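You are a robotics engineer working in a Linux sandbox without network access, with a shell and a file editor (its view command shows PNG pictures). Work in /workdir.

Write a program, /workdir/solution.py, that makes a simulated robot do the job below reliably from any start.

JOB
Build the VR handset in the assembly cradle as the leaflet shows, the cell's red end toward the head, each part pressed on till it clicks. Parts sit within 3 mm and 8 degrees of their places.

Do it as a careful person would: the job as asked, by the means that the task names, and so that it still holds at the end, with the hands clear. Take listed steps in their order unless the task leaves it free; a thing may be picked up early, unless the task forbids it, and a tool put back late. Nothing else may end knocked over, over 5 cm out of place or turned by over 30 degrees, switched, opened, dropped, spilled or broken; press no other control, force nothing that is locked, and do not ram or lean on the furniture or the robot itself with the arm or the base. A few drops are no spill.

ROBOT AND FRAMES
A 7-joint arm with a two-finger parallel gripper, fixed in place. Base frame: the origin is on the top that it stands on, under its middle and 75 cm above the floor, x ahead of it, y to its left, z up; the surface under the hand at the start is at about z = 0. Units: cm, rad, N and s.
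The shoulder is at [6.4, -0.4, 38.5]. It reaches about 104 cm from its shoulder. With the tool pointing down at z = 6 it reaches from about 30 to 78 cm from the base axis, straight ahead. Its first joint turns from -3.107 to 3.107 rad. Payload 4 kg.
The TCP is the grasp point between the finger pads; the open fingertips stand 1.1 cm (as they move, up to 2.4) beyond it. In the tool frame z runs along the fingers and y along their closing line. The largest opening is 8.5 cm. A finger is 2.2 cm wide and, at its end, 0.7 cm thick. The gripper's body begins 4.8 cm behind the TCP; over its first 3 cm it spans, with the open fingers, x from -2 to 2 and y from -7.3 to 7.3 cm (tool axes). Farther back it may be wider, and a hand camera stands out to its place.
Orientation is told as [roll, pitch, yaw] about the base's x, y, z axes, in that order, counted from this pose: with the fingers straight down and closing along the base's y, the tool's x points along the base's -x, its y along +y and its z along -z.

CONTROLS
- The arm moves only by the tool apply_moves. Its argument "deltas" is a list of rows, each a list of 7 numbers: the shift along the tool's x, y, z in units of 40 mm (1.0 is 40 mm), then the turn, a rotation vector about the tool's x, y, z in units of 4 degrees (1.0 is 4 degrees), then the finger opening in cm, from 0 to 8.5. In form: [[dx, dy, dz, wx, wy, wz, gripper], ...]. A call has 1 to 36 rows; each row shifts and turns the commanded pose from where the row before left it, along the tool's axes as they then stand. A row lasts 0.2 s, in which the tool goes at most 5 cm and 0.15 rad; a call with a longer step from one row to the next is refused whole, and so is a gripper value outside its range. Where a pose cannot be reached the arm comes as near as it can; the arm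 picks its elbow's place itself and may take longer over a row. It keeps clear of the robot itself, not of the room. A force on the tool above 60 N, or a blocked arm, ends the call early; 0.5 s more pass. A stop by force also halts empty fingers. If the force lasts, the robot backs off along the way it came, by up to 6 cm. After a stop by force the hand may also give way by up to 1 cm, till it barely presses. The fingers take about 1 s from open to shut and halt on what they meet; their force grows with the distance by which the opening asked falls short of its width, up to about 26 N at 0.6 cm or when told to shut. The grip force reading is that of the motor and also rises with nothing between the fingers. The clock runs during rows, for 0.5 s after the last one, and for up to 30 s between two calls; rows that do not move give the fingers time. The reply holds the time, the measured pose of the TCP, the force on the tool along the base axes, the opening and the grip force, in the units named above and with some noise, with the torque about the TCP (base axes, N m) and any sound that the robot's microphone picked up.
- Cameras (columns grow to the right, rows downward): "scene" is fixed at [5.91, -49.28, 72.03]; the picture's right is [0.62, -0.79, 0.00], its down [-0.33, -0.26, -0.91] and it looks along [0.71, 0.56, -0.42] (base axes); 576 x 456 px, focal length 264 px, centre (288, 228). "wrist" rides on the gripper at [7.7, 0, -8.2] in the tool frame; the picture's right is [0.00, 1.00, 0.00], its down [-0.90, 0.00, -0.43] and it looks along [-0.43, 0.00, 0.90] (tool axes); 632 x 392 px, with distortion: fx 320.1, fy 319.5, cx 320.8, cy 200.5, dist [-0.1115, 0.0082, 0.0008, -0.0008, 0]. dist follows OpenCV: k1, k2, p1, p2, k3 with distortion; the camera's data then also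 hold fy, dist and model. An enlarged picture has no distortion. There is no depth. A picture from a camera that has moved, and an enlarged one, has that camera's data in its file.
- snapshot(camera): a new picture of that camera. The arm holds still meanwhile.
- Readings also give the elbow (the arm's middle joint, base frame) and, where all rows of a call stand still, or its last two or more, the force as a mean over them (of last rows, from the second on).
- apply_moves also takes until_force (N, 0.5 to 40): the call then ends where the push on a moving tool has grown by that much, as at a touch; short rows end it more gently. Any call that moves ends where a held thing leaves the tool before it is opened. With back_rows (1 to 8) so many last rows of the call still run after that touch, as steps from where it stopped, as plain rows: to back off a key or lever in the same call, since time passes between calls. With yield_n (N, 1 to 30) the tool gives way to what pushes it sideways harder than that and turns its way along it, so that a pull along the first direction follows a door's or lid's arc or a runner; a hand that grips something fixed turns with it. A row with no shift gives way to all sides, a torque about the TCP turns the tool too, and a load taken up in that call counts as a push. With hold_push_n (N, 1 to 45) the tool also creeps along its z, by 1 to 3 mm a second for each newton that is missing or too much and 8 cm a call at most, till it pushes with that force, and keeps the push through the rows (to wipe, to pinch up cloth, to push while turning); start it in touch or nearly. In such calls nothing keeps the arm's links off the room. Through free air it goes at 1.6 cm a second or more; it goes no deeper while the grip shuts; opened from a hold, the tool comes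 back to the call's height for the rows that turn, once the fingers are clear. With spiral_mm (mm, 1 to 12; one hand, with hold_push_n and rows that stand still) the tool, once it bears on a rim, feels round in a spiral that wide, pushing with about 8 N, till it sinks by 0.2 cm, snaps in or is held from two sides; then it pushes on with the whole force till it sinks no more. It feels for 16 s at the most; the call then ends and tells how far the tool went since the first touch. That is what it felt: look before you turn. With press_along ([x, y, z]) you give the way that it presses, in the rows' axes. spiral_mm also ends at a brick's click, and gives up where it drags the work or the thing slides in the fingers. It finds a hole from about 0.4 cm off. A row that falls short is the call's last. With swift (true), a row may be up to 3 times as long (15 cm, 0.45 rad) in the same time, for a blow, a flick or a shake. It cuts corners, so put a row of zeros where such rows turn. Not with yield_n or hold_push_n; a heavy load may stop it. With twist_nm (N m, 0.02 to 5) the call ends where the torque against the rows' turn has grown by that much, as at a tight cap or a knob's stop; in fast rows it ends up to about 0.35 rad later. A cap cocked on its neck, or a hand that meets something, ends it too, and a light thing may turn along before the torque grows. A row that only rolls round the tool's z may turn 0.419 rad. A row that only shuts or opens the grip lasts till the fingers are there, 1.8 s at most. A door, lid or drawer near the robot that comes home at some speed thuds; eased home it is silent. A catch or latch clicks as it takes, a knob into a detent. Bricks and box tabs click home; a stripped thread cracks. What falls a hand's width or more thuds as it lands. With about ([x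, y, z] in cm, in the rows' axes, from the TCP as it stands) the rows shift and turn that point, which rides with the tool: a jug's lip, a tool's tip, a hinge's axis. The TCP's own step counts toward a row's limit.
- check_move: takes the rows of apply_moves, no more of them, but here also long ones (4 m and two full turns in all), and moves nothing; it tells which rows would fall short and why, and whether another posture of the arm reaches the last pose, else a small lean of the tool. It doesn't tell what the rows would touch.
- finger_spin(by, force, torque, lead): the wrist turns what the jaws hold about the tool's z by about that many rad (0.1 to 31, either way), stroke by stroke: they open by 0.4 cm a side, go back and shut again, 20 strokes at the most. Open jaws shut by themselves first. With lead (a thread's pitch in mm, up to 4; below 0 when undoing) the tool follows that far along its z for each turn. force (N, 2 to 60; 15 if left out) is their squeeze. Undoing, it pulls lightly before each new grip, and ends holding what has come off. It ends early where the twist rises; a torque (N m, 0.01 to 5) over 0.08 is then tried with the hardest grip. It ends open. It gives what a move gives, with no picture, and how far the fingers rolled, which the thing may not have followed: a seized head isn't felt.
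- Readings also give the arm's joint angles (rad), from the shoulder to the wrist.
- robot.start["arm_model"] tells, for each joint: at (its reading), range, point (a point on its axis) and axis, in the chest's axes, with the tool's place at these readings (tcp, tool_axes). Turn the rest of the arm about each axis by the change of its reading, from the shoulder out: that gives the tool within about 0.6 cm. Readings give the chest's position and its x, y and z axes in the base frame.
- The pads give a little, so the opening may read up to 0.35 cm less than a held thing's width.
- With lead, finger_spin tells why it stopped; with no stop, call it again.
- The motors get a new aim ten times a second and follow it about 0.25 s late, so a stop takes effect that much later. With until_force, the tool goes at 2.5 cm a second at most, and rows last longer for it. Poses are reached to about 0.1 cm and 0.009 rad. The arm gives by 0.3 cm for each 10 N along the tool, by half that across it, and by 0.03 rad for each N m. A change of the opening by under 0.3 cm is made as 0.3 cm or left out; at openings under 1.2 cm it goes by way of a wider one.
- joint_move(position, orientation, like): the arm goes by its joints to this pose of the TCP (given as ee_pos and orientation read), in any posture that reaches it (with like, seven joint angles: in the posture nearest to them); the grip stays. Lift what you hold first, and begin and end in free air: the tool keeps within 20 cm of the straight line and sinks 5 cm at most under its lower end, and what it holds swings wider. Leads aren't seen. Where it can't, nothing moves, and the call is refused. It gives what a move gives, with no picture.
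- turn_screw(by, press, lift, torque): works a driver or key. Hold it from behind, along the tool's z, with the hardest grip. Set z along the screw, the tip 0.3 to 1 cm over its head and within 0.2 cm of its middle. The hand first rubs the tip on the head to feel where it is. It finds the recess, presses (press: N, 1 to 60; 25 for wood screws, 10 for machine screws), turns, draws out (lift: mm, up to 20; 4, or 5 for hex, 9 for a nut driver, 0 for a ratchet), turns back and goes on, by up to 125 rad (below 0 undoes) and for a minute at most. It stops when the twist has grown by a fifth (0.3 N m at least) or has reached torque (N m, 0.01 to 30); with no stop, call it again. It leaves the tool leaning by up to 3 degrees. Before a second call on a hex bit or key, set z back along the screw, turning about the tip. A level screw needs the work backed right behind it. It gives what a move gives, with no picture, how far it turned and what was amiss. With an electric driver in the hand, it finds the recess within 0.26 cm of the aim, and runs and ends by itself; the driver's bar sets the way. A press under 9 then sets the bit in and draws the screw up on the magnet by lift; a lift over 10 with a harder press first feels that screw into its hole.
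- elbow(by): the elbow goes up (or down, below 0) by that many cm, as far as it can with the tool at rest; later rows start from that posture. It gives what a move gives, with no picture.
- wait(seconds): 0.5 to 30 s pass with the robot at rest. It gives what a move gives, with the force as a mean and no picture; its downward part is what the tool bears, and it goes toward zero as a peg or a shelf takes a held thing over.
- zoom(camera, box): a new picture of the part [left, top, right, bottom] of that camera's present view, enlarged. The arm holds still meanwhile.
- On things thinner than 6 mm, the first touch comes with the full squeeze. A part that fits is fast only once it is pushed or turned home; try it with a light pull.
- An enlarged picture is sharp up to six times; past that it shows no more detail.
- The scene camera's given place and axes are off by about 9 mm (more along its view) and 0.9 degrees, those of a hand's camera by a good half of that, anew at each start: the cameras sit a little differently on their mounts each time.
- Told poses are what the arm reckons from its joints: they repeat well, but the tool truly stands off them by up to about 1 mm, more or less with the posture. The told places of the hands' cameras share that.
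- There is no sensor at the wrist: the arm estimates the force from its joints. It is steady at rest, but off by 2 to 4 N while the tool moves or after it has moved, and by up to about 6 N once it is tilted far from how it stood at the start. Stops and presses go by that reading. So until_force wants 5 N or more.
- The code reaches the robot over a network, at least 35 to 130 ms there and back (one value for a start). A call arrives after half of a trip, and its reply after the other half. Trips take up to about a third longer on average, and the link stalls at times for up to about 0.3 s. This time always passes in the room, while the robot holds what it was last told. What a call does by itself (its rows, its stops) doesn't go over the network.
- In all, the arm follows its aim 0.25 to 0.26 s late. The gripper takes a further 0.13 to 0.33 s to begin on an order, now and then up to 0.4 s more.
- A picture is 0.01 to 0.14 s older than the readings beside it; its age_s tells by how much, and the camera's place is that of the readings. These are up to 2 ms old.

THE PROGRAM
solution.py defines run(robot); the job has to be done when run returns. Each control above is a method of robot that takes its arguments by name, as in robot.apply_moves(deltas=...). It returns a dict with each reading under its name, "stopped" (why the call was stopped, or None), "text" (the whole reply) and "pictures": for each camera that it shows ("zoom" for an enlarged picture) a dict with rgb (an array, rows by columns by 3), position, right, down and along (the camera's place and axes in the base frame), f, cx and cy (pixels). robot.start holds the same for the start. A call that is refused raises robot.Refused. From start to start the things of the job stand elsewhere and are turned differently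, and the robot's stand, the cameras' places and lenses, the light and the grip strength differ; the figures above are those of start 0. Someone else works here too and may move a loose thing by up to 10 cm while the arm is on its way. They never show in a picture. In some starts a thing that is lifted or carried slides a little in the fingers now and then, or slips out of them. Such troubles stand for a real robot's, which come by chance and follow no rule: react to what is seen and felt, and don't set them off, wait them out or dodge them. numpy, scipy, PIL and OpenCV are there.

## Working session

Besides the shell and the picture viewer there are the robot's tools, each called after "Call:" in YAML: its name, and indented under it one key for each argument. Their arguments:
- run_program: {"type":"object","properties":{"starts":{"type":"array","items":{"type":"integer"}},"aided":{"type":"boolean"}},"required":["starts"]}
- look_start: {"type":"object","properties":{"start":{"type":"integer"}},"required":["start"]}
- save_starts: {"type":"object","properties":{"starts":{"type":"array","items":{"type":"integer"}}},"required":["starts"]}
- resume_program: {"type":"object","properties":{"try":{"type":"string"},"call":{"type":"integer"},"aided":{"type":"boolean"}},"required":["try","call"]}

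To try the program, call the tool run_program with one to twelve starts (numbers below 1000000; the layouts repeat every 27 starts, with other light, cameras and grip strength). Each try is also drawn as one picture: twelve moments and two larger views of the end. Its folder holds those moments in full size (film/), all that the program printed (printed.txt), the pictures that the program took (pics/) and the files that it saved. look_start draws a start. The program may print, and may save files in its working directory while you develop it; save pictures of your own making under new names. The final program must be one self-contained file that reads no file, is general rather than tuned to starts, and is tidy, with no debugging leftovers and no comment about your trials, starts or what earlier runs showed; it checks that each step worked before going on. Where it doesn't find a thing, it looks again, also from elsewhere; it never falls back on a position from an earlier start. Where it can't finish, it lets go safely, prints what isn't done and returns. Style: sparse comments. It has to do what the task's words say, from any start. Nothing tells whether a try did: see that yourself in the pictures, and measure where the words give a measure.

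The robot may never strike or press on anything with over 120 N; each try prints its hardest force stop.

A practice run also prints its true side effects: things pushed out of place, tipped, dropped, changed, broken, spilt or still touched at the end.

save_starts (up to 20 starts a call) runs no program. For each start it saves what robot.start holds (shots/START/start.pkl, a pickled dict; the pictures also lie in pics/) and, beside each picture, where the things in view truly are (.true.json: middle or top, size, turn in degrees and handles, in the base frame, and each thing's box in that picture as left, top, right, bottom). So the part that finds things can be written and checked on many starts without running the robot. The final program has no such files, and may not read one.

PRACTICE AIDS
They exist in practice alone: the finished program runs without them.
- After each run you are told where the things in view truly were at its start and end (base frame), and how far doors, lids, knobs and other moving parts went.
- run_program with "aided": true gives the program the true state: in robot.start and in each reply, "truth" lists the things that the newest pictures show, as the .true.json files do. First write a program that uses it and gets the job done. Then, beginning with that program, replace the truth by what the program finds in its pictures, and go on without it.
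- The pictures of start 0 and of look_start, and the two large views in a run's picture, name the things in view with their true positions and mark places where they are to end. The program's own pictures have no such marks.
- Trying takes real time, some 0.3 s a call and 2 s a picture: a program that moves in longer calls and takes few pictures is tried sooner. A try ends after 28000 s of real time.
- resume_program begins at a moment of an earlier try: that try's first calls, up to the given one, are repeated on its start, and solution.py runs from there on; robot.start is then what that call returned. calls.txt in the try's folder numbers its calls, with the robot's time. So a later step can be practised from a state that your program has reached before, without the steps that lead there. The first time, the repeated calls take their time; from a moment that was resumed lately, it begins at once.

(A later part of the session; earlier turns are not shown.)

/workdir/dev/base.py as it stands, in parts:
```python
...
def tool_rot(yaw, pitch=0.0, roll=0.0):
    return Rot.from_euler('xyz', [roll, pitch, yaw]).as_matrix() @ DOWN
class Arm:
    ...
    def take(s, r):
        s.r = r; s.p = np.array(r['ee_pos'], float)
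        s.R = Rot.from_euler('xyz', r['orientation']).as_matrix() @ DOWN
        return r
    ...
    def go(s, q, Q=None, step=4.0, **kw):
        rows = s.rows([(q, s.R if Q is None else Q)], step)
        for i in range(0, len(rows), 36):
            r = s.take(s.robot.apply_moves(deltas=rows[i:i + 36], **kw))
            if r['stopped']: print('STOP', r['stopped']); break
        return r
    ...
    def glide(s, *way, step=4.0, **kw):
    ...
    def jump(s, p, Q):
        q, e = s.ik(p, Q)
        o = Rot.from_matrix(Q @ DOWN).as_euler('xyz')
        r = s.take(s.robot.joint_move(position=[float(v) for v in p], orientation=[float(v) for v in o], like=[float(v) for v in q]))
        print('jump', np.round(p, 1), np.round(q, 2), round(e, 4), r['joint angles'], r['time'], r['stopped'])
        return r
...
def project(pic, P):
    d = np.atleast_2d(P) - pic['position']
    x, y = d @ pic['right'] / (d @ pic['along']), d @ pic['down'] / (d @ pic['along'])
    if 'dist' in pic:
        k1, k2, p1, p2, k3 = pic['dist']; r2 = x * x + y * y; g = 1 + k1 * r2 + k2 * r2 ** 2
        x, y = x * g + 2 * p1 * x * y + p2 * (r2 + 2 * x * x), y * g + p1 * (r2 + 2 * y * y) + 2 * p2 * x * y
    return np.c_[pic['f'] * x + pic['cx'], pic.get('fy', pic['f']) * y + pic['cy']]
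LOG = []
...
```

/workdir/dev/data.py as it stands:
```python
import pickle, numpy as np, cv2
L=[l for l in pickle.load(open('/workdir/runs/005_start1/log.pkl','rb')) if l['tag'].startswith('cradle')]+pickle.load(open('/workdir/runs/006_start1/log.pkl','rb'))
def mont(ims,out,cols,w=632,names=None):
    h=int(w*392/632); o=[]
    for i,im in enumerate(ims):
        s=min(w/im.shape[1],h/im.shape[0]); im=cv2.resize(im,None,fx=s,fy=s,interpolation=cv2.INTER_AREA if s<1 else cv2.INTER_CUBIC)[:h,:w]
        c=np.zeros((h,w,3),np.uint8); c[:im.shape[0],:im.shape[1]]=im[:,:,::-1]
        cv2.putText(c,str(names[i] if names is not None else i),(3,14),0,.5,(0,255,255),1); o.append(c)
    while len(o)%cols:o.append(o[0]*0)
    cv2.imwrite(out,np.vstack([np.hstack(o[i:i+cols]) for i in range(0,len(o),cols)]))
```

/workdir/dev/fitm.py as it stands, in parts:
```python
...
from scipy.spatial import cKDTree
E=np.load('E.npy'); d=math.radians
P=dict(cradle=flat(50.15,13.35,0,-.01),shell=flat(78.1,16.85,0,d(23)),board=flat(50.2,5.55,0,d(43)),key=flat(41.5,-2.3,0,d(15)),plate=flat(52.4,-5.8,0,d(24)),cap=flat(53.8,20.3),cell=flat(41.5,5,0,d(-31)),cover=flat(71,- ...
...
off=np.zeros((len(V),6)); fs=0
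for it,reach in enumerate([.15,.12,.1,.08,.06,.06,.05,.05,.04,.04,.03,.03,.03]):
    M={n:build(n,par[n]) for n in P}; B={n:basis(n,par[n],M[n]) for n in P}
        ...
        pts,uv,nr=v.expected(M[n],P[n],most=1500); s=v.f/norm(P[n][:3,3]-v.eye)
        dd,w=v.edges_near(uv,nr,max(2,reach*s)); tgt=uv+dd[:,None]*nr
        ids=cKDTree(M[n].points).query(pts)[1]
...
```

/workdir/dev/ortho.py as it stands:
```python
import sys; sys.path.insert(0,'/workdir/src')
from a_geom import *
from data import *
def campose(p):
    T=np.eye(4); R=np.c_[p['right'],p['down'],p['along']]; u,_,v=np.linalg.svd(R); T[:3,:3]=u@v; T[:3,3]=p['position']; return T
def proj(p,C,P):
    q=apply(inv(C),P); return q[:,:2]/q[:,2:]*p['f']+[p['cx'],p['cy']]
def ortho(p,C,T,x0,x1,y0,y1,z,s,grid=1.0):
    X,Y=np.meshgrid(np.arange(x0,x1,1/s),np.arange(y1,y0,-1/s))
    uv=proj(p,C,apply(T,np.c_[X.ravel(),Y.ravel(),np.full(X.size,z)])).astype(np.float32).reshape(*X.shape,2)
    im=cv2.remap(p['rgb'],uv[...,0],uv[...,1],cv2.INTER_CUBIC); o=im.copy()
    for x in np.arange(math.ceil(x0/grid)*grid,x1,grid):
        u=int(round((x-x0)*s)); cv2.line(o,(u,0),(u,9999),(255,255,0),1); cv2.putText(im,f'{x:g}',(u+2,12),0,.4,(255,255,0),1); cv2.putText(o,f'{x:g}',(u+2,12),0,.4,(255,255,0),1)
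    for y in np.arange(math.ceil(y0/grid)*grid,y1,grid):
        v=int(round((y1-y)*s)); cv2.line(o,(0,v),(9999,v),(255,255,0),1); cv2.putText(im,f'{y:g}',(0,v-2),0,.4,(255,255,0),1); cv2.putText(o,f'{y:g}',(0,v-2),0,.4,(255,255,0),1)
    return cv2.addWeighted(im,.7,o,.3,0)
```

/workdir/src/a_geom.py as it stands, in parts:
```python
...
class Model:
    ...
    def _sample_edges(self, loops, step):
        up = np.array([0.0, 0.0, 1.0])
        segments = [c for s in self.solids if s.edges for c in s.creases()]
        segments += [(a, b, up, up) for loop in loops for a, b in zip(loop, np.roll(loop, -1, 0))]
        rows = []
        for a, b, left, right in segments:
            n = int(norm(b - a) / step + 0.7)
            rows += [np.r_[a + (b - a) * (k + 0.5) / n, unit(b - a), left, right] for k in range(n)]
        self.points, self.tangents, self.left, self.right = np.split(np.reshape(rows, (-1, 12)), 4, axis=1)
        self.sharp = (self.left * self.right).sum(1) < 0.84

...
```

View /workdir/view/a.png

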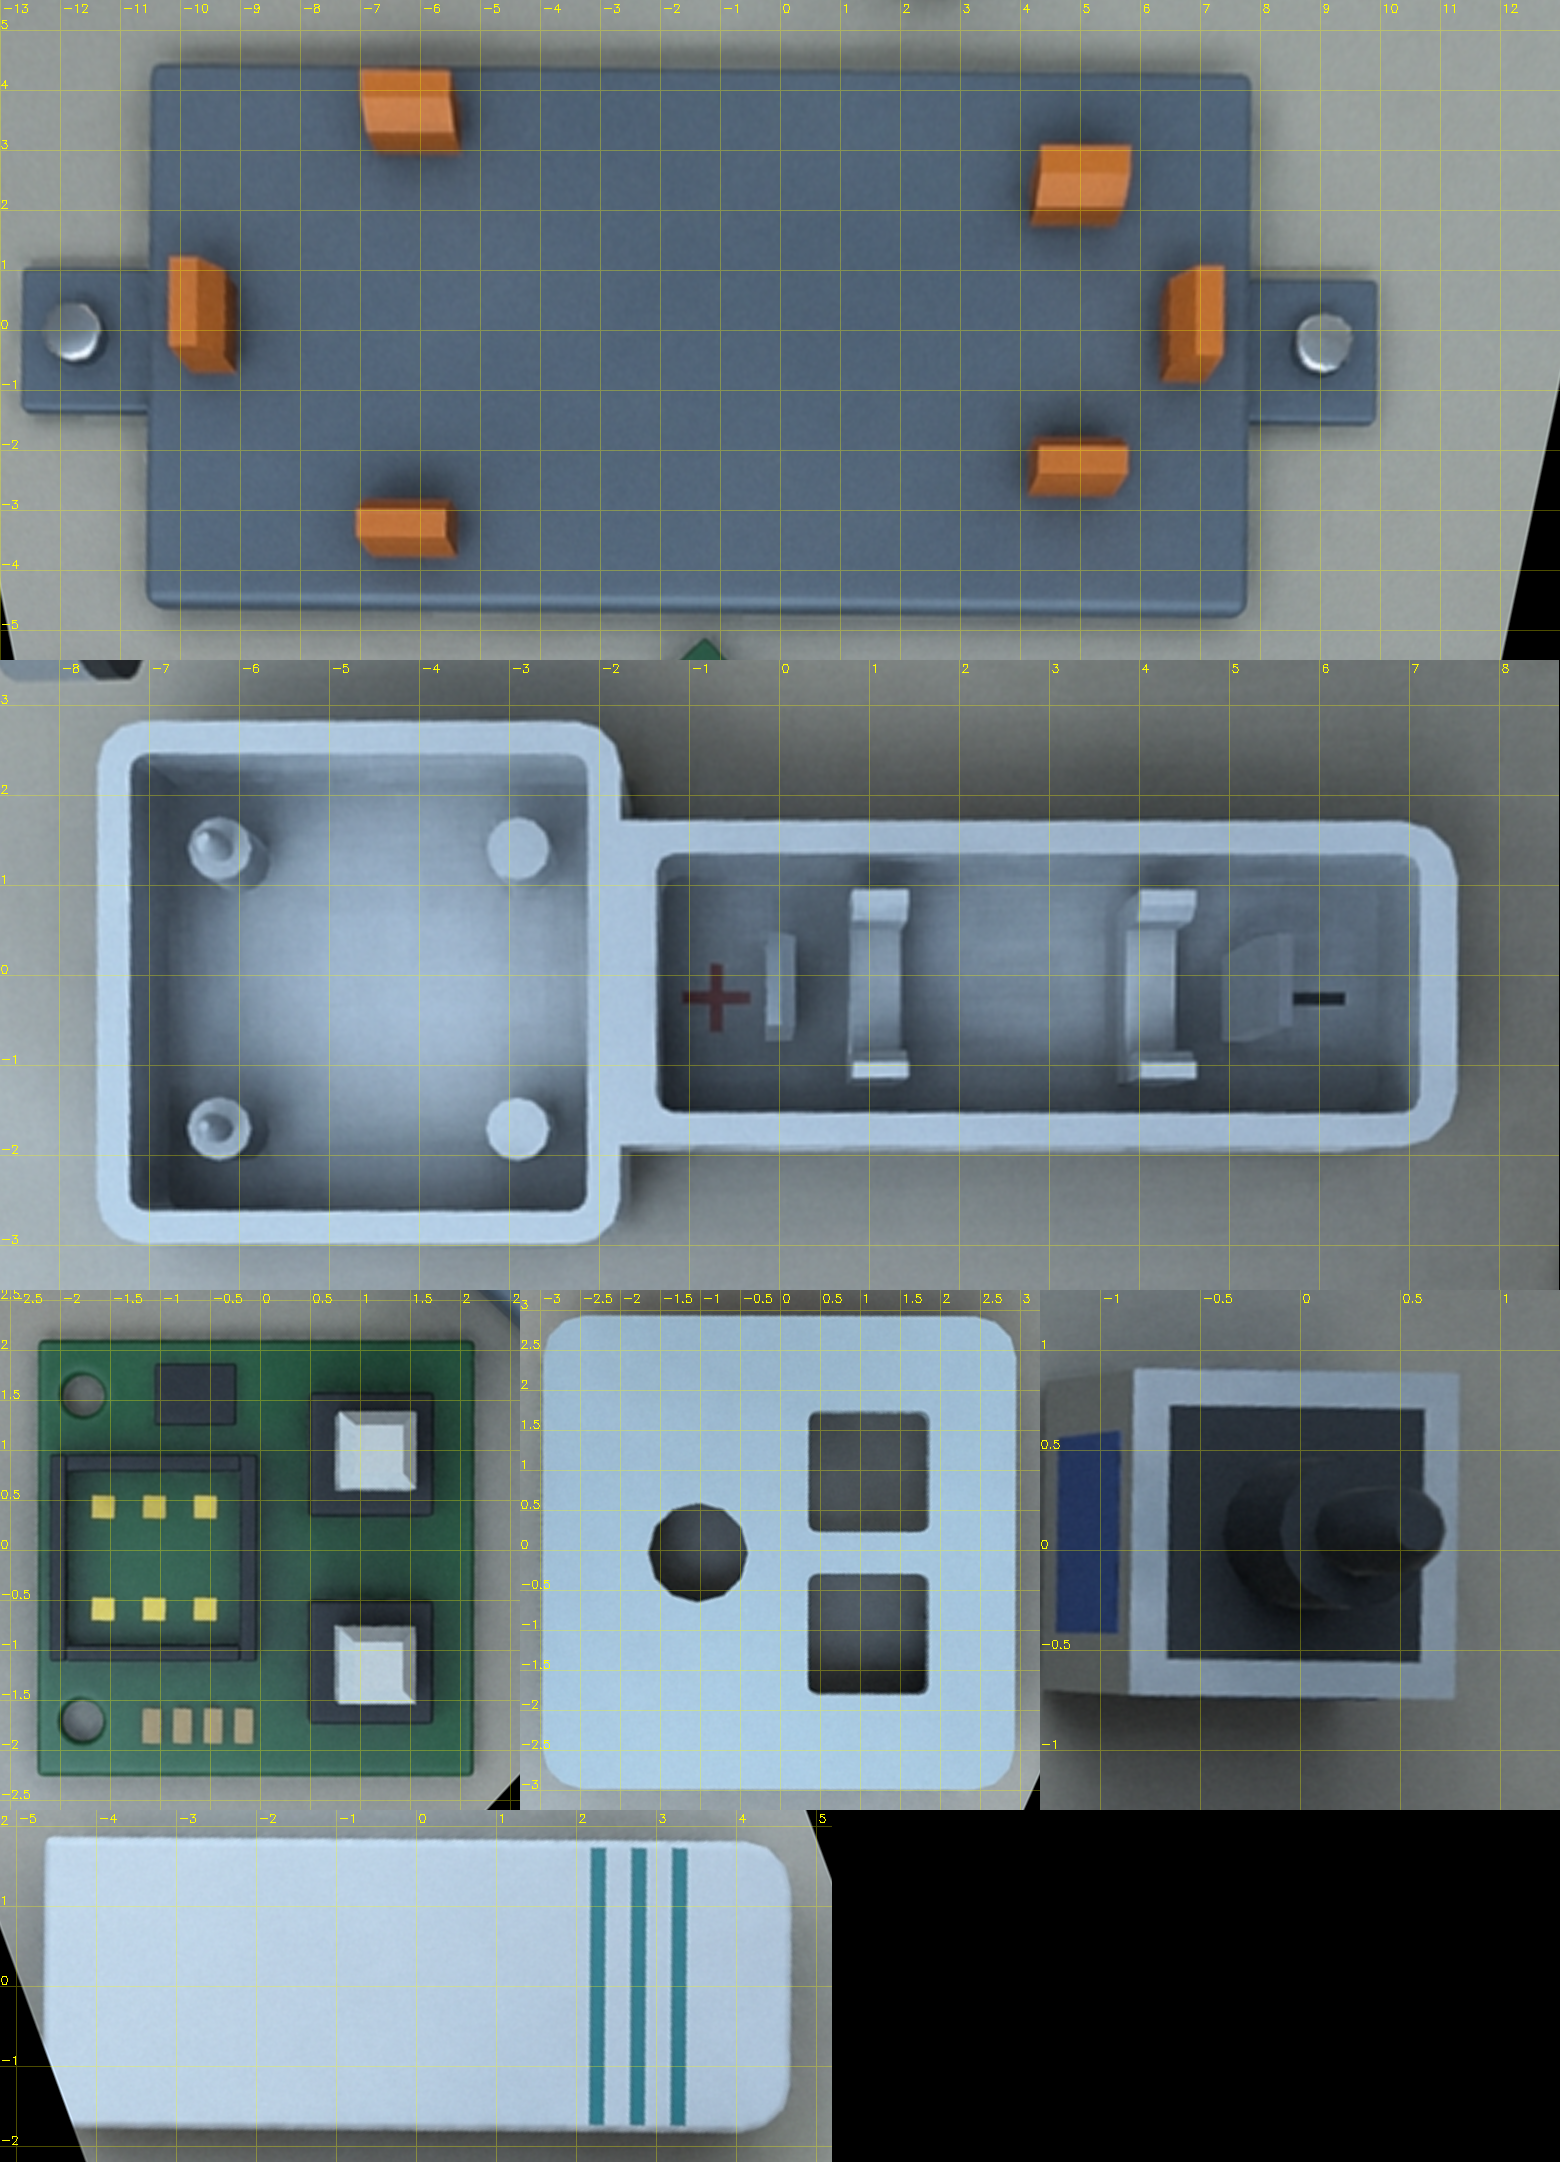

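```bash
cd /workdir/dev; sed -i "s/^E=np.load('E.npy'); d=/for l in L: l['tag']=l['tag'].rstrip('HT')\nE=np.load('E.npy'); d=/; s/^        dd,w=v.edges_near/        if len(pts)==0: print(it,vi,n,P[n][:3,3],par[n]); continue\n        dd,w=v.edges_near/" fitm.py; time python3 fitm.py 2>&1 | cut -c1-600 | head -20
```

```text
0 17 shell [78.1  16.85  0.  ] {'h': 2.0, 'l': 7.55, 'w': 2.9, 'v': 1.8, 'wi': 2.54, 't0': -1.35, 't1': 7.15, 'vi': 1.42, 'pr': 0.35, 'px0': -6.37, 'px1': -2.93, 'py': 1.62, 'pz': 1.4, 'c0': 1.15, 'c1': 4.35, 'cw': 0.3, 'cy0': 0.85, 'cy1': 1.02, 'cz': 2.05}
1 17 shell [78.0546889  16.85146577 -0.16393299] {'h': np.float64(2.0), 'l': np.float64(7.55), 'w': np.float64(2.9), 'v': np.float64(1.8), 'wi': np.float64(2.54), 't0': np.float64(-1.35), 't1': np.float64(7.15), 'vi': np.float64(1.42), 'pr': np.float64(0.35031301097085904), 'px0': np.float64(-6.36992983008556), 'px1': np.float64(-2.930070169914459), 'py': np.float64(1.619284596862988), 'pz': np.float64(1.399941765409941), 'c0': np.float64(1.15), 'c1': np.float64(4.35), 'cw': np.float64(0.3), 'cy0': np.float64(0.85), 'cy1': np.float64(1.02), 'cz': np.float64(2.05)}
2 17 shell [78.05044894 16.85965507 -0.20937036] {'h': np.float64(2.0), 'l': np.float64(7.55), 'w': np.float64(2.9), 'v': np.float64(1.8), 'wi': np.float64(2.54), 't0': np.float64(-1.35), 't1': np.float64(7.15), 'vi': np.float64(1.42), 'pr': np.float64(0.3509341476039093), 'px0': np.float64(-6.369888750440691), 'px1': np.float64(-2.9301112495593244), 'py': np.float64(1.6190386919395174), 'pz': np.float64(1.39989358425237), 'c0': np.float64(1.15), 'c1': np.float64(4.35), 'cw': np.float64(0.3), 'cy0': np.float64(0.85), 'cy1': np.float64(1.02), 'cz': np.float64(2.05)}
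3 17 shell [78.05090941 16.86360174 -0.21774466] {'h': np.float64(2.0), 'l': np.float64(7.55), 'w': np.float64(2.9), 'v': np.float64(1.8), 'wi': np.float64(2.54), 't0': np.float64(-1.35), 't1': np.float64(7.15), 'vi': np.float64(1.42), 'pr': np.float64(0.3508581897748191), 'px0': np.float64(-6.369893103011401), 'px1': np.float64(-2.9301068969885877), 'py': np.float64(1.6190067543372804), 'pz': np.float64(1.3998914939324738), 'c0': np.float64(1.15), 'c1': np.float64(4.35), 'cw': np.float64(0.3), 'cy0': np.float64(0.85), 'cy1': np.float64(1.02), 'cz': np.float64(2.05)}
4 17 shell [ 7.80965098e+01  1.68655299e+01 -2.71660343e-03] {'h': np.float64(2.0), 'l': np.float64(7.55), 'w': np.float64(2.9), 'v': np.float64(1.8), 'wi': np.float64(2.54), 't0': np.float64(-1.35), 't1': np.float64(7.15), 'vi': np.float64(1.42), 'pr': np.float64(0.3542882166017282), 'px0': np.float64(-6.348861919922618), 'px1': np.float64(-2.951138080133388), 'py': np.float64(1.5951148772103545), 'pz': np.float64(1.297566829574977), 'c0': np.float64(1.15), 'c1': np.float64(4.35), 'cw': np.float64(0.3), 'cy0': np.float64(0.85), 'cy1': np.float64(1.02), 'cz': np.float64(2.05)}
5 17 shell [ 7.81000599e+01  1.68714162e+01 -2.91404990e-03] {'h': np.float64(2.0), 'l': np.float64(7.55), 'w': np.float64(2.9), 'v': np.float64(1.8), 'wi': np.float64(2.54), 't0': np.float64(-1.35), 't1': np.float64(7.15), 'vi': np.float64(1.42), 'pr': np.float64(0.3547935529775992), 'px0': np.float64(-6.346355459360337), 'px1': np.float64(-2.9536445406395395), 'py': np.float64(1.5930305207572946), 'pz': np.float64(1.2845868148094426), 'c0': np.float64(1.15), 'c1': np.float64(4.35), 'cw': np.float64(0.3), 'cy0': np.float64(0.85), 'cy1': np.float64(1.02), 'cz': np.float64(2.05)}
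6 17 shell [ 7.81029168e+01  1.68755480e+01 -3.05310850e-03] {'h': np.float64(2.0), 'l': np.float64(7.55), 'w': np.float64(2.9), 'v': np.float64(1.8), 'wi': np.float64(2.54), 't0': np.float64(-1.35), 't1': np.float64(7.15), 'vi': np.float64(1.42), 'pr': np.float64(0.3546994352136913), 'px0': np.float64(-6.3449412446870594), 'px1': np.float64(-2.955058755317184), 'py': np.float64(1.5917268664925979), 'pz': np.float64(1.2787604782340876), 'c0': np.float64(1.15), 'c1': np.float64(4.35), 'cw': np.float64(0.3), 'cy0': np.float64(0.85), 'cy1': np.float64(1.02), 'cz': np.float64(2.05)}
7 17 shell [ 7.81100633e+01  1.68771390e+01 -3.00094234e-03] {'h': np.float64(2.0), 'l': np.float64(7.55), 'w': np.float64(2.9), 'v': np.float64(1.8), 'wi': np.float64(2.54), 't0': np.float64(-1.35), 't1': np.float64(7.15), 'vi': np.float64(1.42), 'pr': np.float64(0.3542881710737284), 'px0': np.float64(-6.342520052020643), 'px1': np.float64(-2.95747994797771), 'py': np.float64(1.5894556390601122), 'pz': np.float64(1.2947406335843001), 'c0': np.float64(1.15), 'c1': np.float64(4.35), 'cw': np.float64(0.3), 'cy0': np.float64(0.85), 'cy1': np.float64(1.02), 'cz': np.float64(2.05)}
8 17 shell [ 7.81164526e+01  1.68777552e+01 -2.94081032e-03] {'h': np.float64(2.0), 'l': np.float64(7.55), 'w': np.float64(2.9), 'v': np.float64(1.8), 'wi': np.float64(2.54), 't0': np.float64(-1.35), 't1': np.float64(7.15), 'vi': np.float64(1.42), 'pr': np.float64(0.35391056686028755), 'px0': np.float64(-6.340334963733599), 'px1': np.float64(-2.959665036266987), 'py': np.float64(1.5874720498315367), 'pz': np.float64(1.3119809224830552), 'c0': np.float64(1.15), 'c1': np.float64(4.35), 'cw': np.float64(0.3), 'cy0': np.float64(0.85), 'cy1': np.float64(1.02), 'cz': np.float64(2.05)}
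9 17 shell [ 7.81228176e+01  1.68772886e+01 -2.80838357e-03] {'h': np.float64(2.0), 'l': np.float64(7.55), 'w': np.float64(2.9), 'v': np.float64(1.8), 'wi': np.float64(2.54), 't0': np.float64(-1.35), 't1': np.float64(7.15), 'vi': np.float64(1.42), 'pr': np.float64(0.35361067163028476), 'px0': np.float64(-6.338346972411479), 'px1': np.float64(-2.9616530275675013), 'py': np.float64(1.5856154465322645), 'pz': np.float64(1.3336234231951987), 'c0': np.float64(1.15), 'c1': np.float64(4.35), 'cw': np.float64(0.3), 'cy0': np.float64(0.85), 'cy1': np.float64(1.02), 'cz': np.float64(2.05)}
10 17 shell [ 7.81275031e+01  1.68770444e+01 -2.70686607e-03] {'h': np.float64(2.0), 'l': np.float64(7.55), 'w': np.float64(2.9), 'v': np.float64(1.8), 'wi': np.float64(2.54), 't0': np.float64(-1.35), 't1': np.float64(7.15), 'vi': np.float64(1.42), 'pr': np.float64(0.353355306981782), 'px0': np.float64(-6.336866931887363), 'px1': np.float64(-2.9631330681079406), 'py': np.float64(1.5842154683362772), 'pz': np.float64(1.3498213937115804), 'c0': np.float64(1.15), 'c1': np.float64(4.35), 'cw': np.float64(0.3), 'cy0': np.float64(0.85), 'cy1': np.float64(1.02), 'cz': np.float64(2.05)}
11 17 shell [ 7.81306328e+01  1.68764017e+01 -2.60985480e-03] {'h': np.float64(2.0), 'l': np.float64(7.55), 'w': np.float64(2.9), 'v': np.float64(1.8), 'wi': np.float64(2.54), 't0': np.float64(-1.35), 't1': np.float64(7.15), 'vi': np.float64(1.42), 'pr': np.float64(0.35321935916951064), 'px0': np.float64(-6.335897378974792), 'px1': np.float64(-2.9641026210092045), 'py': np.float64(1.5833168254150898), 'pz': np.float64(1.3624522111833122), 'c0': np.float64(1.15), 'c1': np.float64(4.35), 'cw': np.float64(0.3), 'cy0': np.float64(0.85), 'cy1': np.float64(1.02), 'cz': np.float64(2.05)}
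12 17 shell [ 7.81337539e+01  1.68760363e+01 -2.52104576e-03] {'h': np.float64(2.0), 'l': np.float64(7.55), 'w': np.float64(2.9), 'v': np.float64(1.8), 'wi': np.float64(2.54), 't0': np.float64(-1.35), 't1': np.float64(7.15), 'vi': np.float64(1.42), 'pr': np.float64(0.353029015853427), 'px0': np.float64(-6.334865877544721), 'px1': np.float64(-2.9651341224785037), 'py': np.float64(1.5823578849632263), 'pz': np.float64(1.3742825579070477), 'c0': np.float64(1.15), 'c1': np.float64(4.35), 'cw': np.float64(0.3), 'cy0': np.float64(0.85), 'cy1': np.float64(1.02), 'cz': np.float64(2.05)}
[ 0.4631  0.293   0.3068 -0.0038 -0.0018 -0.0076] -0.004130580964043545 [0.0114 0.0106 0.0087 0.0002 0.0001 0.0001]
cradle [ 5.0133e+01  1.3389e+01 -7.0000e-03] -0.1 0.25 hx=9.134 hy=4.445 h=0.652 tx=11.322 ty=1.171 th=0.283 ex=7.609 x1=-4.653 y1=2.922 x2=6.341 y2=1.815 sw=0.735 sl=0.703 sz1=1.145 sz2=1.642 sc=0.294
shell [ 7.8136e+01  1.6876e+01 -2.0000e-03] 23.4 0.09 h=2.000 l=7.550 w=2.900 v=1.800 wi=2.540 t0=-1.350 t1=7.150 vi=1.420 pr=0.353 px0=-6.334 px1=-2.966 py=1.582 pz=1.381 c0=1.150 c1=4.350 cw=0.300 cy0=0.850 cy1=1.020 cz=2.050
board [5.0168e+01 5.5480e+00 3.9000e-02] 43.3 0.32 w=2.138 t=0.144 bw=0.587 kx=1.100 ky=0.997 bz=0.562 sw=0.354 sz1=1.088 sw2=0.305 sz2=1.316 hr=0.210 hx=-1.720 hy=1.620 gw=0.110 mx=-1.000 gx=0.500 gy=0.500 fi=0.850 fo=1.020 fz=0.500 cx0=-0.998 cx1=-0.198 cy0=1.307 cy1=1.898 cz=0.265 ax=-1.030 ad=0.300 ay0=-1.850 ay1=-1.520 az=0.220
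key [ 4.1459e+01 -2.2720e+00  3.3000e-02] 15.4 0.13 w0=0.648 z0=0.795 w=0.650 z1=1.776 w2=0.530 z2=1.899
plate [ 5.2368e+01 -5.7870e+00  1.4000e-02] 24.3 0.1 w=2.896 z0=0.403 r=0.515 z=1.803 hr=0.600 hx=-1.000 kw=0.740 kx=1.100 ky=1.010
cap [ 5.3794e+01  2.0277e+01 -1.0000e-03] -5.0 0.32 r0=0.548 z0=0.699 r=0.904 z=1.561
real	0m7.660s
user	0m11.880s
sys	0m0.323s
```

```bash
cd /workdir/dev; sed -i "s/(a, b, up, up)/(a, b, up, -up)/" ../src/a_geom.py; sed -i "s/print(it,vi,n,P\[n\]\[:3,3\],par\[n\]); //; s/\[.15,.12,.1,.08,.06,.06,.05,.05,.04,.04,.03,.03,.03\]/[.15,.12,.1,.1,.1,.08,.08,.06,.06,.05,.05,.04,.04,.03,.03,.03]/" fitm.py; time python3 fitm.py 2>&1 | cut -c1-400 | head -20
```

```text
[ 0.4625  0.2958  0.2704 -0.0038 -0.0017 -0.0075] -0.003983074776767431 [0.0115 0.01   0.0089 0.0002 0.0002 0.0001]
cradle [ 5.0131e+01  1.3391e+01 -2.0000e-03] -0.1 0.28 hx=9.140 hy=4.453 h=0.652 tx=11.333 ty=1.171 th=0.280 ex=7.612 x1=-4.654 y1=2.931 x2=6.347 y2=1.818 sw=0.739 sl=0.704 sz1=1.219 sz2=1.643 sc=0.297
shell [ 7.8095e+01  1.6855e+01 -3.0000e-02] 23.3 0.08 h=1.953 l=7.472 w=2.872 v=1.784 wi=2.514 t0=-1.330 t1=7.062 vi=1.425 pr=0.353 px0=-6.296 px1=-2.924 py=1.583 pz=1.424 c0=1.133 c1=4.297 cw=0.305 cy0=0.863 cy1=1.036 cz=1.951
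board [5.0168e+01 5.5470e+00 3.6000e-02] 43.4 0.38 w=2.138 t=0.167 bw=0.589 kx=1.101 ky=0.999 bz=0.568 sw=0.355 sz1=1.086 sw2=0.306 sz2=1.321 hr=0.217 hx=-1.724 hy=1.610 gw=0.111 mx=-1.004 gx=0.501 gy=0.501 fi=0.845 fo=0.995 fz=0.462 cx0=-1.001 cx1=-0.193 cy0=1.302 cy1=1.906 cz=0.266 ax=-1.024 ad=0.300 ay0=-1.810 ay1=-1.470 az=0.262
key [ 4.1459e+01 -2.2720e+00  3.4000e-02] 15.4 0.13 w0=0.649 z0=0.797 w=0.651 z1=1.779 w2=0.531 z2=1.902
plate [ 5.2368e+01 -5.7870e+00  1.5000e-02] 24.2 0.11 w=2.901 z0=0.405 r=0.517 z=1.806 hr=0.612 hx=-0.998 kw=0.736 kx=1.097 ky=0.996
cap [53.794 20.278  0.   ] -5.0 0.33 r0=0.549 z0=0.700 r=0.905 z=1.563
cell [41.437  4.985  0.048] -30.7 0.15 r=0.678 x0=-2.325 x1=-1.086
cover [ 7.0942e+01 -3.8100e+00 -1.4000e-02] 160.0 0.19 l=4.597 w=1.788 z0=0.427 r=0.594 z=1.482 sx=2.715 sd=0.499 sw=0.094 sy=1.695 sz=1.554
module [18.066 23.937  0.087] 174.7 0.21 w=0.802 z=1.116 r0=0.366 z1=1.661 r1=0.203 z2=2.210 r2=0.101 z3=2.368 wi=0.628 bw=0.507 b0=0.210 b1=0.979
real	0m10.842s
user	0m17.120s
sys	0m0.383s
```

View /workdir/view/a.png

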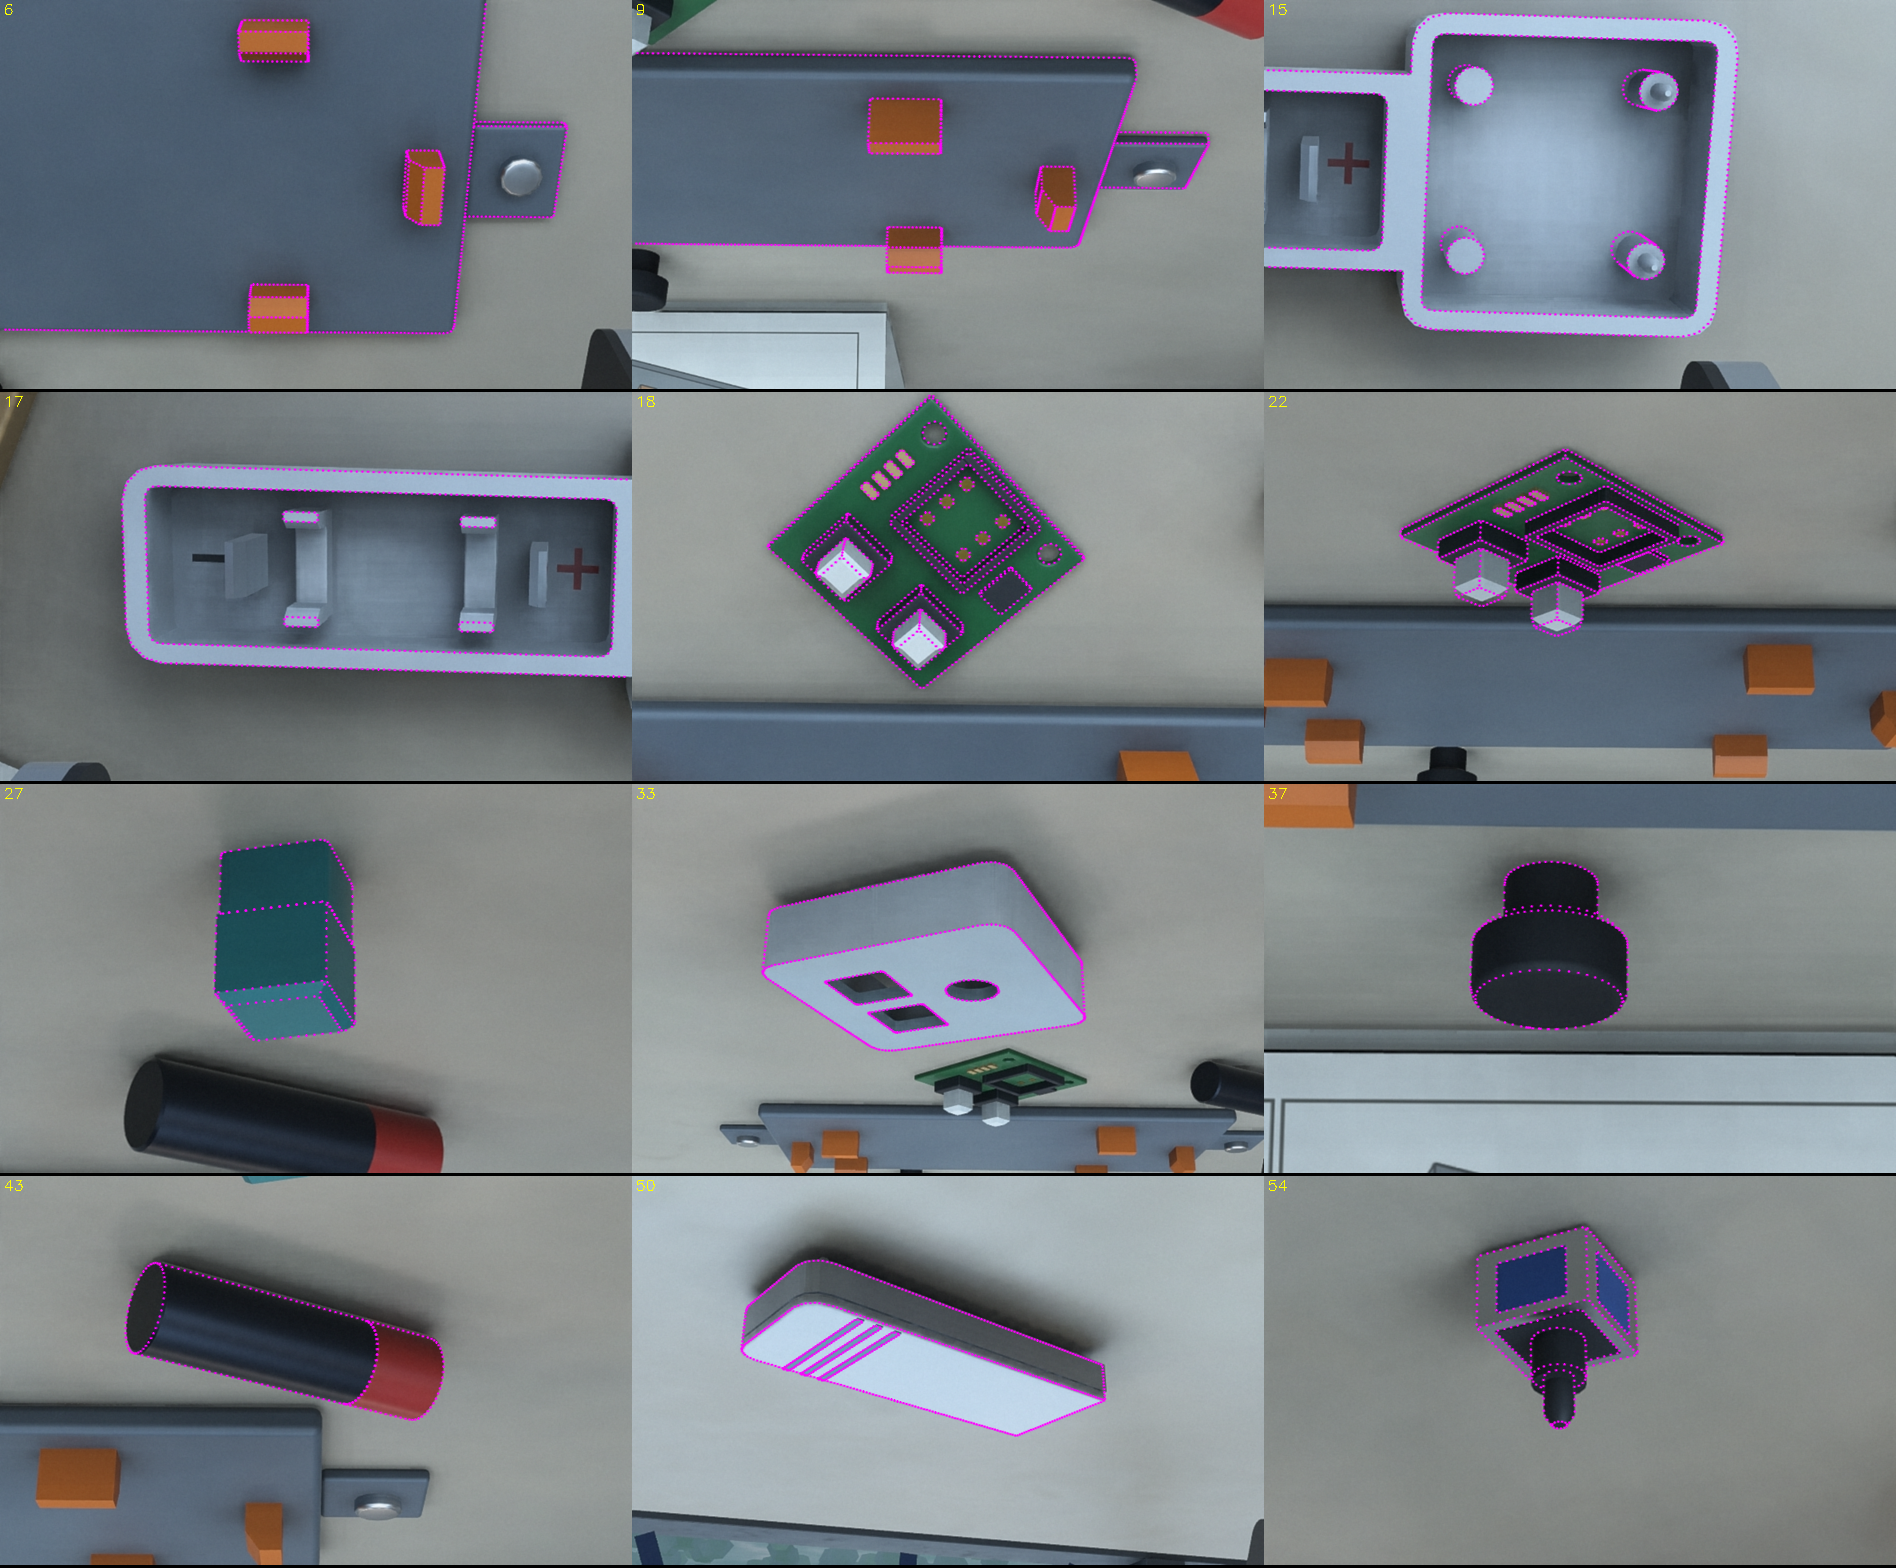

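```bash
cd /workdir
cat dev/base.py > solution.py; cat >> solution.py <<'EOF'
def run(robot):
    a = Arm(robot); pi = math.pi
    a.jump([42,-15,30], tool_rot(pi))
    def shot(tag,cam,box):
        r=robot.zoom(camera=cam,box=box); LOG.append(dict(tag=tag,pic=r['pictures']['zoom'],p=a.p,R=a.R,w=a.r['gripper_width']))
    def side():
        u,v=project(robot.start['pictures']['scene'],a.p+[0,0,10])[0]; shot('side','scene',[int(u-80),int(v-63),int(u+80),int(v+63)])
    side(); a.glide(([42,-15,30],tool_rot(1.17))); side()
    a.glide(([42,-15,14],tool_rot(1.17)))
    for w in [8.5,7,5.8,4.3,2.8,1.4,0]:
        a.grip=w; t=a.r['time']; r=a.take(robot.apply_moves(deltas=[[0,0,0,0,0,0,w]])); print(w,r['gripper_width'],r['gripper_force'],round(r['time']-t,1))
        h=int(60+w*19); shot('fing','wrist',[320-h,392-int(h*1.24),320+h,392] if w>2 else [220,268,420,392])
        if w in(4.3,0): side()
    def campos():
        p=LOG[-1]['pic']; return p['position']
    for w in [0,4.3,8.5]:
        a.grip=w; a.take(robot.apply_moves(deltas=[[0,0,0,0,0,0,w]]))
        a.glide(([42,-15,3.2],tool_rot(1.17)))
        r=a.go([42,-15,0.5],step=.1,until_force=6); print(w,r['ee_pos'],r['wrist_force'],r['stopped'])
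        if w==0: print(r['text'])
        r=a.take(robot.wait(seconds=.5)); print(w,r['ee_pos'],r['wrist_force'])
        r=a.take(robot.apply_moves(deltas=[[0,0,0,0,0,0,w]]*2)); print(w,r['ee_pos'],r['wrist_force'])
        for i in range(2):
            r=a.take(robot.apply_moves(deltas=[[0,0,0.05,0,0,0,w]]+[[0,0,0,0,0,0,w]]*2)); print(w,r['ee_pos'],r['wrist_force'],r['gripper_width'])
        a.go([42,-15,5])
    for i in range(4):
        r=a.take(robot.apply_moves(deltas=[[0,0,0,0,0,0,w]])); print('zero',r['ee_pos'],r['orientation'])
    for i in range(5):
        r=a.take(robot.apply_moves(deltas=[[0,0,-0.005,0,0,0.02,w]])); print('tiny',r['ee_pos'],r['orientation'])
    for tgt in ([50,-15,6],[45,-12,8],[45,-12,5]):
        for i in range(4):
            r=a.glide((tgt,tool_rot(1.5))); print(tgt,r['ee_pos'],r['orientation'])
    pickle.dump(LOG, open('log.pkl','wb'))
EOF
```

```text
(no output)
```

Call:
run_program:
  starts: [1]
  aided: true

```text
start 1: the program ran to its end; ended at 73 s after 66 calls; force stops 0; side effects: none; picture: runs/007_start1/film.png
truly, at the start (base frame, cm): lower shell middle [78.1, 16.9, 1.0], turned 23.0 degrees; circuit board middle [50.2, 5.6, 0.7], turned 43.0 degrees; square key middle [41.5, -2.3, 1.0], turned 15.0 degrees; square key middle [34.0, -5.1, 1.0], turned 19.0 degrees; face plate middle [52.4, -5.8, 0.9], turned 24.0 degrees; thumb cap middle [53.8, 20.3, 0.8], turned -36.0 degrees; battery cell middle [41.5, 5.0, 0.7], turned -31.0 degrees; battery cover middle [71.0, -3.8, 0.8], turned 160.0 degrees; leaflet middle [67.6, 30.6, 14.2], turned 1.0 degrees; parts rest middle [26.5, 6.5, 0.8], turned 0.0 degrees
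truly, at the end (base frame, cm): lower shell middle [78.1, 16.9, 1.0], turned 23.0 degrees; circuit board middle [50.2, 5.6, 0.7], turned 43.0 degrees; square key middle [41.5, -2.3, 1.0], turned 15.0 degrees; square key middle [34.0, -5.1, 1.0], turned 19.0 degrees; face plate middle [52.4, -5.8, 0.9], turned 24.0 degrees; battery cell middle [41.5, 5.0, 0.7], turned -31.0 degrees; battery cover middle [71.0, -3.8, 0.8], turned 160.0 degrees; parts rest middle [26.5, 6.5, 0.8], turned 0.0 degrees
.0, 0.0], [0.0, 0.0, 1.0]]
stopped in row 11: the force on the tool changed by as much as was asked; the commanded pose now lies on the row's line, as far along as the tool got
0 [42.09, -15.03, 2.39] [-1.1, 0.4, 0.4]
0 [42.09, -15.03, 2.39] [-0.9, 0.4, 0.5]
0 [42.08, -15.03, 2.38] [-0.5, 1.0, 4.5] 0.0
0 [42.08, -15.03, 2.38] [-1.3, 1.2, 9.2] 0.0
STOP stopped in row 13: the force on the tool changed by as much as was asked; the commanded pose now lies on the row's line, as far along as the tool got
4.3 [41.99, -14.99, 2.21] [0.5, 0.1, 1.5] stopped in row 13: the force on the tool changed by as much as was asked; the commanded pose now lies on the row's line, as far along as the tool got
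4.3 [41.99, -14.98, 2.21] [0.3, 0.2, 1.4]
4.3 [41.99, -14.98, 2.21] [0.5, 0.1, 1.5]
4.3 [42.0, -14.99, 2.2] [-0.4, 0.4, 5.8] 4.29
4.3 [42.01, -14.99, 2.2] [-1.3, 0.9, 10.6] 4.32
STOP stopped in row 26: the force on the tool changed by as much as was asked; the commanded pose now lies on the row's line, as far along as the tool got
8.5 [42.02, -15.04, 1.09] [0.8, -0.1, 1.4] stopped in row 26: the force on the tool changed by as much as was asked; the commanded pose now lies on the row's line, as far along as the tool got
8.5 [42.02, -15.03, 1.09] [0.7, -0.1, 1.3]
8.5 [42.02, -15.03, 1.09] [0.8, -0.1, 1.3]
8.5 [42.02, -15.03, 1.08] [-0.1, 0.1, 5.6] 8.51
8.5 [42.02, -15.03, 1.08] [-1.2, 0.4, 10.6] 8.55
zero [42.02, -14.98, 4.63] [-0.002, 0.0, 1.173]
zero [42.01, -14.98, 4.62] [-0.002, 0.0, 1.173]
zero [42.02, -14.98, 4.63] [-0.002, 0.0, 1.173]
zero [42.01, -14.98, 4.63] [-0.002, 0.0, 1.173]
tiny [42.02, -14.98, 4.63] [-0.002, 0.0, 1.173]
tiny [42.01, -14.98, 4.63] [-0.002, 0.0, 1.173]
tiny [42.01, -14.98, 4.63] [-0.002, 0.0, 1.173]
tiny [42.02, -14.98, 4.63] [-0.002, 0.0, 1.173]
tiny [42.01, -14.96, 4.75] [-0.002, 0.0, 1.164]
[50, -15, 6] [49.92, -15.08, 5.92] [0.0, 0.002, 1.501]
[50, -15, 6] [50.07, -14.92, 6.07] [-0.002, 0.0, 1.501]
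[50, -15, 6] [49.96, -15.0, 5.94] [-0.002, 0.0, 1.501]
[50, -15, 6] [50.07, -15.04, 5.97] [0.009, -0.007, 1.501]
[45, -12, 8] [44.92, -11.97, 7.99] [-0.005, 0.0, 1.501]
[45, -12, 8] [45.01, -11.96, 7.97] [-0.002, 0.0, 1.501]
[45, -12, 8] [45.01, -12.07, 8.06] [-0.002, 0.0, 1.501]
[45, -12, 8] [45.0, -11.97, 7.97] [0.007, 0.002, 1.501]
[45, -12, 5] [45.06, -11.93, 5.0] [0.0, 0.0, 1.492]
[45, -12, 5] [45.03, -12.04, 5.01] [-0.002, 0.0, 1.501]
[45, -12, 5] [44.92, -12.06, 5.0] [0.0, 0.0, 1.501]
[45, -12, 5] [45.02, -11.95, 5.0] [-0.002, 0.0, 1.501]
```

```bash
cd /workdir; head -37 runs/007_start1/printed.txt; cd dev; python3 -c "
from data import *
G=pickle.load(open('../runs/007_start1/log.pkl','rb'))
print([(l['tag'],l['w']) for l in G])
ids=[0,1,6,10,2,5,7,8,9]
mont([G[i]['pic']['rgb'] for i in ids],'../view/a.png',3,632,ids)"
```

```text
jump [ 42 -15  30] [-0.4   0.31 -0.    1.85  0.    0.98  0.4 ] 0.0 [-0.401, 0.312, 0.0, 1.85, -0.005, 0.979, 0.408] 7.2 None
8.5 8.51 0.1 0.7
7 7.03 0.1 1.3
5.8 5.84 0.1 1.3
4.3 4.32 0.1 1.2
2.8 2.84 0.1 1.4
1.4 1.45 0.1 1.3
0 0.0 24.8 1.2
STOP stopped in row 11: the force on the tool changed by as much as was asked; the commanded pose now lies on the row's line, as far along as the tool got
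0 [42.07, -15.03, 2.39] [-1.3, 0.2, 0.9] stopped in row 11: the force on the tool changed by as much as was asked; the commanded pose now lies on the row's line, as far along as the tool got
time: 26.0
ee_pos: [42.07, -15.03, 2.39]
orientation: [-0.001, 0.0, 1.173]
wrist_force: [-1.3, 0.2, 0.9]
torque: [-0.04, 0.01, 0.01]
gripper_width: 0.0
gripper_force: 24.6
joint angles: [-0.318, 0.911, 0.112, 2.049, -0.459, 0.201, -1.133]
elbow: [37.51, -10.89, 64.2]
joints allow a turn about the tool's z of: [2.618, -5.76]
chest position: [0.02, -0.0, 38.47]
chest axes: [[1.0, 0.0, 0.0], [0.0, 1.0, 0.0], [0.0, 0.0, 1.0]]
stopped in row 11: the force on the tool changed by as much as was asked; the commanded pose now lies on the row's line, as far along as the tool got
0 [42.09, -15.03, 2.39] [-1.1, 0.4, 0.4]
0 [42.09, -15.03, 2.39] [-0.9, 0.4, 0.5]
0 [42.08, -15.03, 2.38] [-0.5, 1.0, 4.5] 0.0
0 [42.08, -15.03, 2.38] [-1.3, 1.2, 9.2] 0.0
STOP stopped in row 13: the force on the tool changed by as much as was asked; the commanded pose now lies on the row's line, as far along as the tool got
4.3 [41.99, -14.99, 2.21] [0.5, 0.1, 1.5] stopped in row 13: the force on the tool changed by as much as was asked; the commanded pose now lies on the row's line, as far along as the tool got
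4.3 [41.99, -14.98, 2.21] [0.3, 0.2, 1.4]
4.3 [41.99, -14.98, 2.21] [0.5, 0.1, 1.5]
4.3 [42.0, -14.99, 2.2] [-0.4, 0.4, 5.8] 4.29
4.3 [42.01, -14.99, 2.2] [-1.3, 0.9, 10.6] 4.32
STOP stopped in row 26: the force on the tool changed by as much as was asked; the commanded pose now lies on the row's line, as far along as the tool got
8.5 [42.02, -15.04, 1.09] [0.8, -0.1, 1.4] stopped in row 26: the force on the tool changed by as much as was asked; the commanded pose now lies on the row's line, as far along as the tool got
8.5 [42.02, -15.03, 1.09] [0.7, -0.1, 1.3]
8.5 [42.02, -15.03, 1.09] [0.8, -0.1, 1.3]
[('side', 8.51), ('side', 8.51), ('fing', 8.51), ('fing', 7.03), ('fing', 5.84), ('fing', 4.32), ('side', 4.32), ('fing', 2.84), ('fing', 1.45), ('fing', 0.0), ('side', 0.0)]
```

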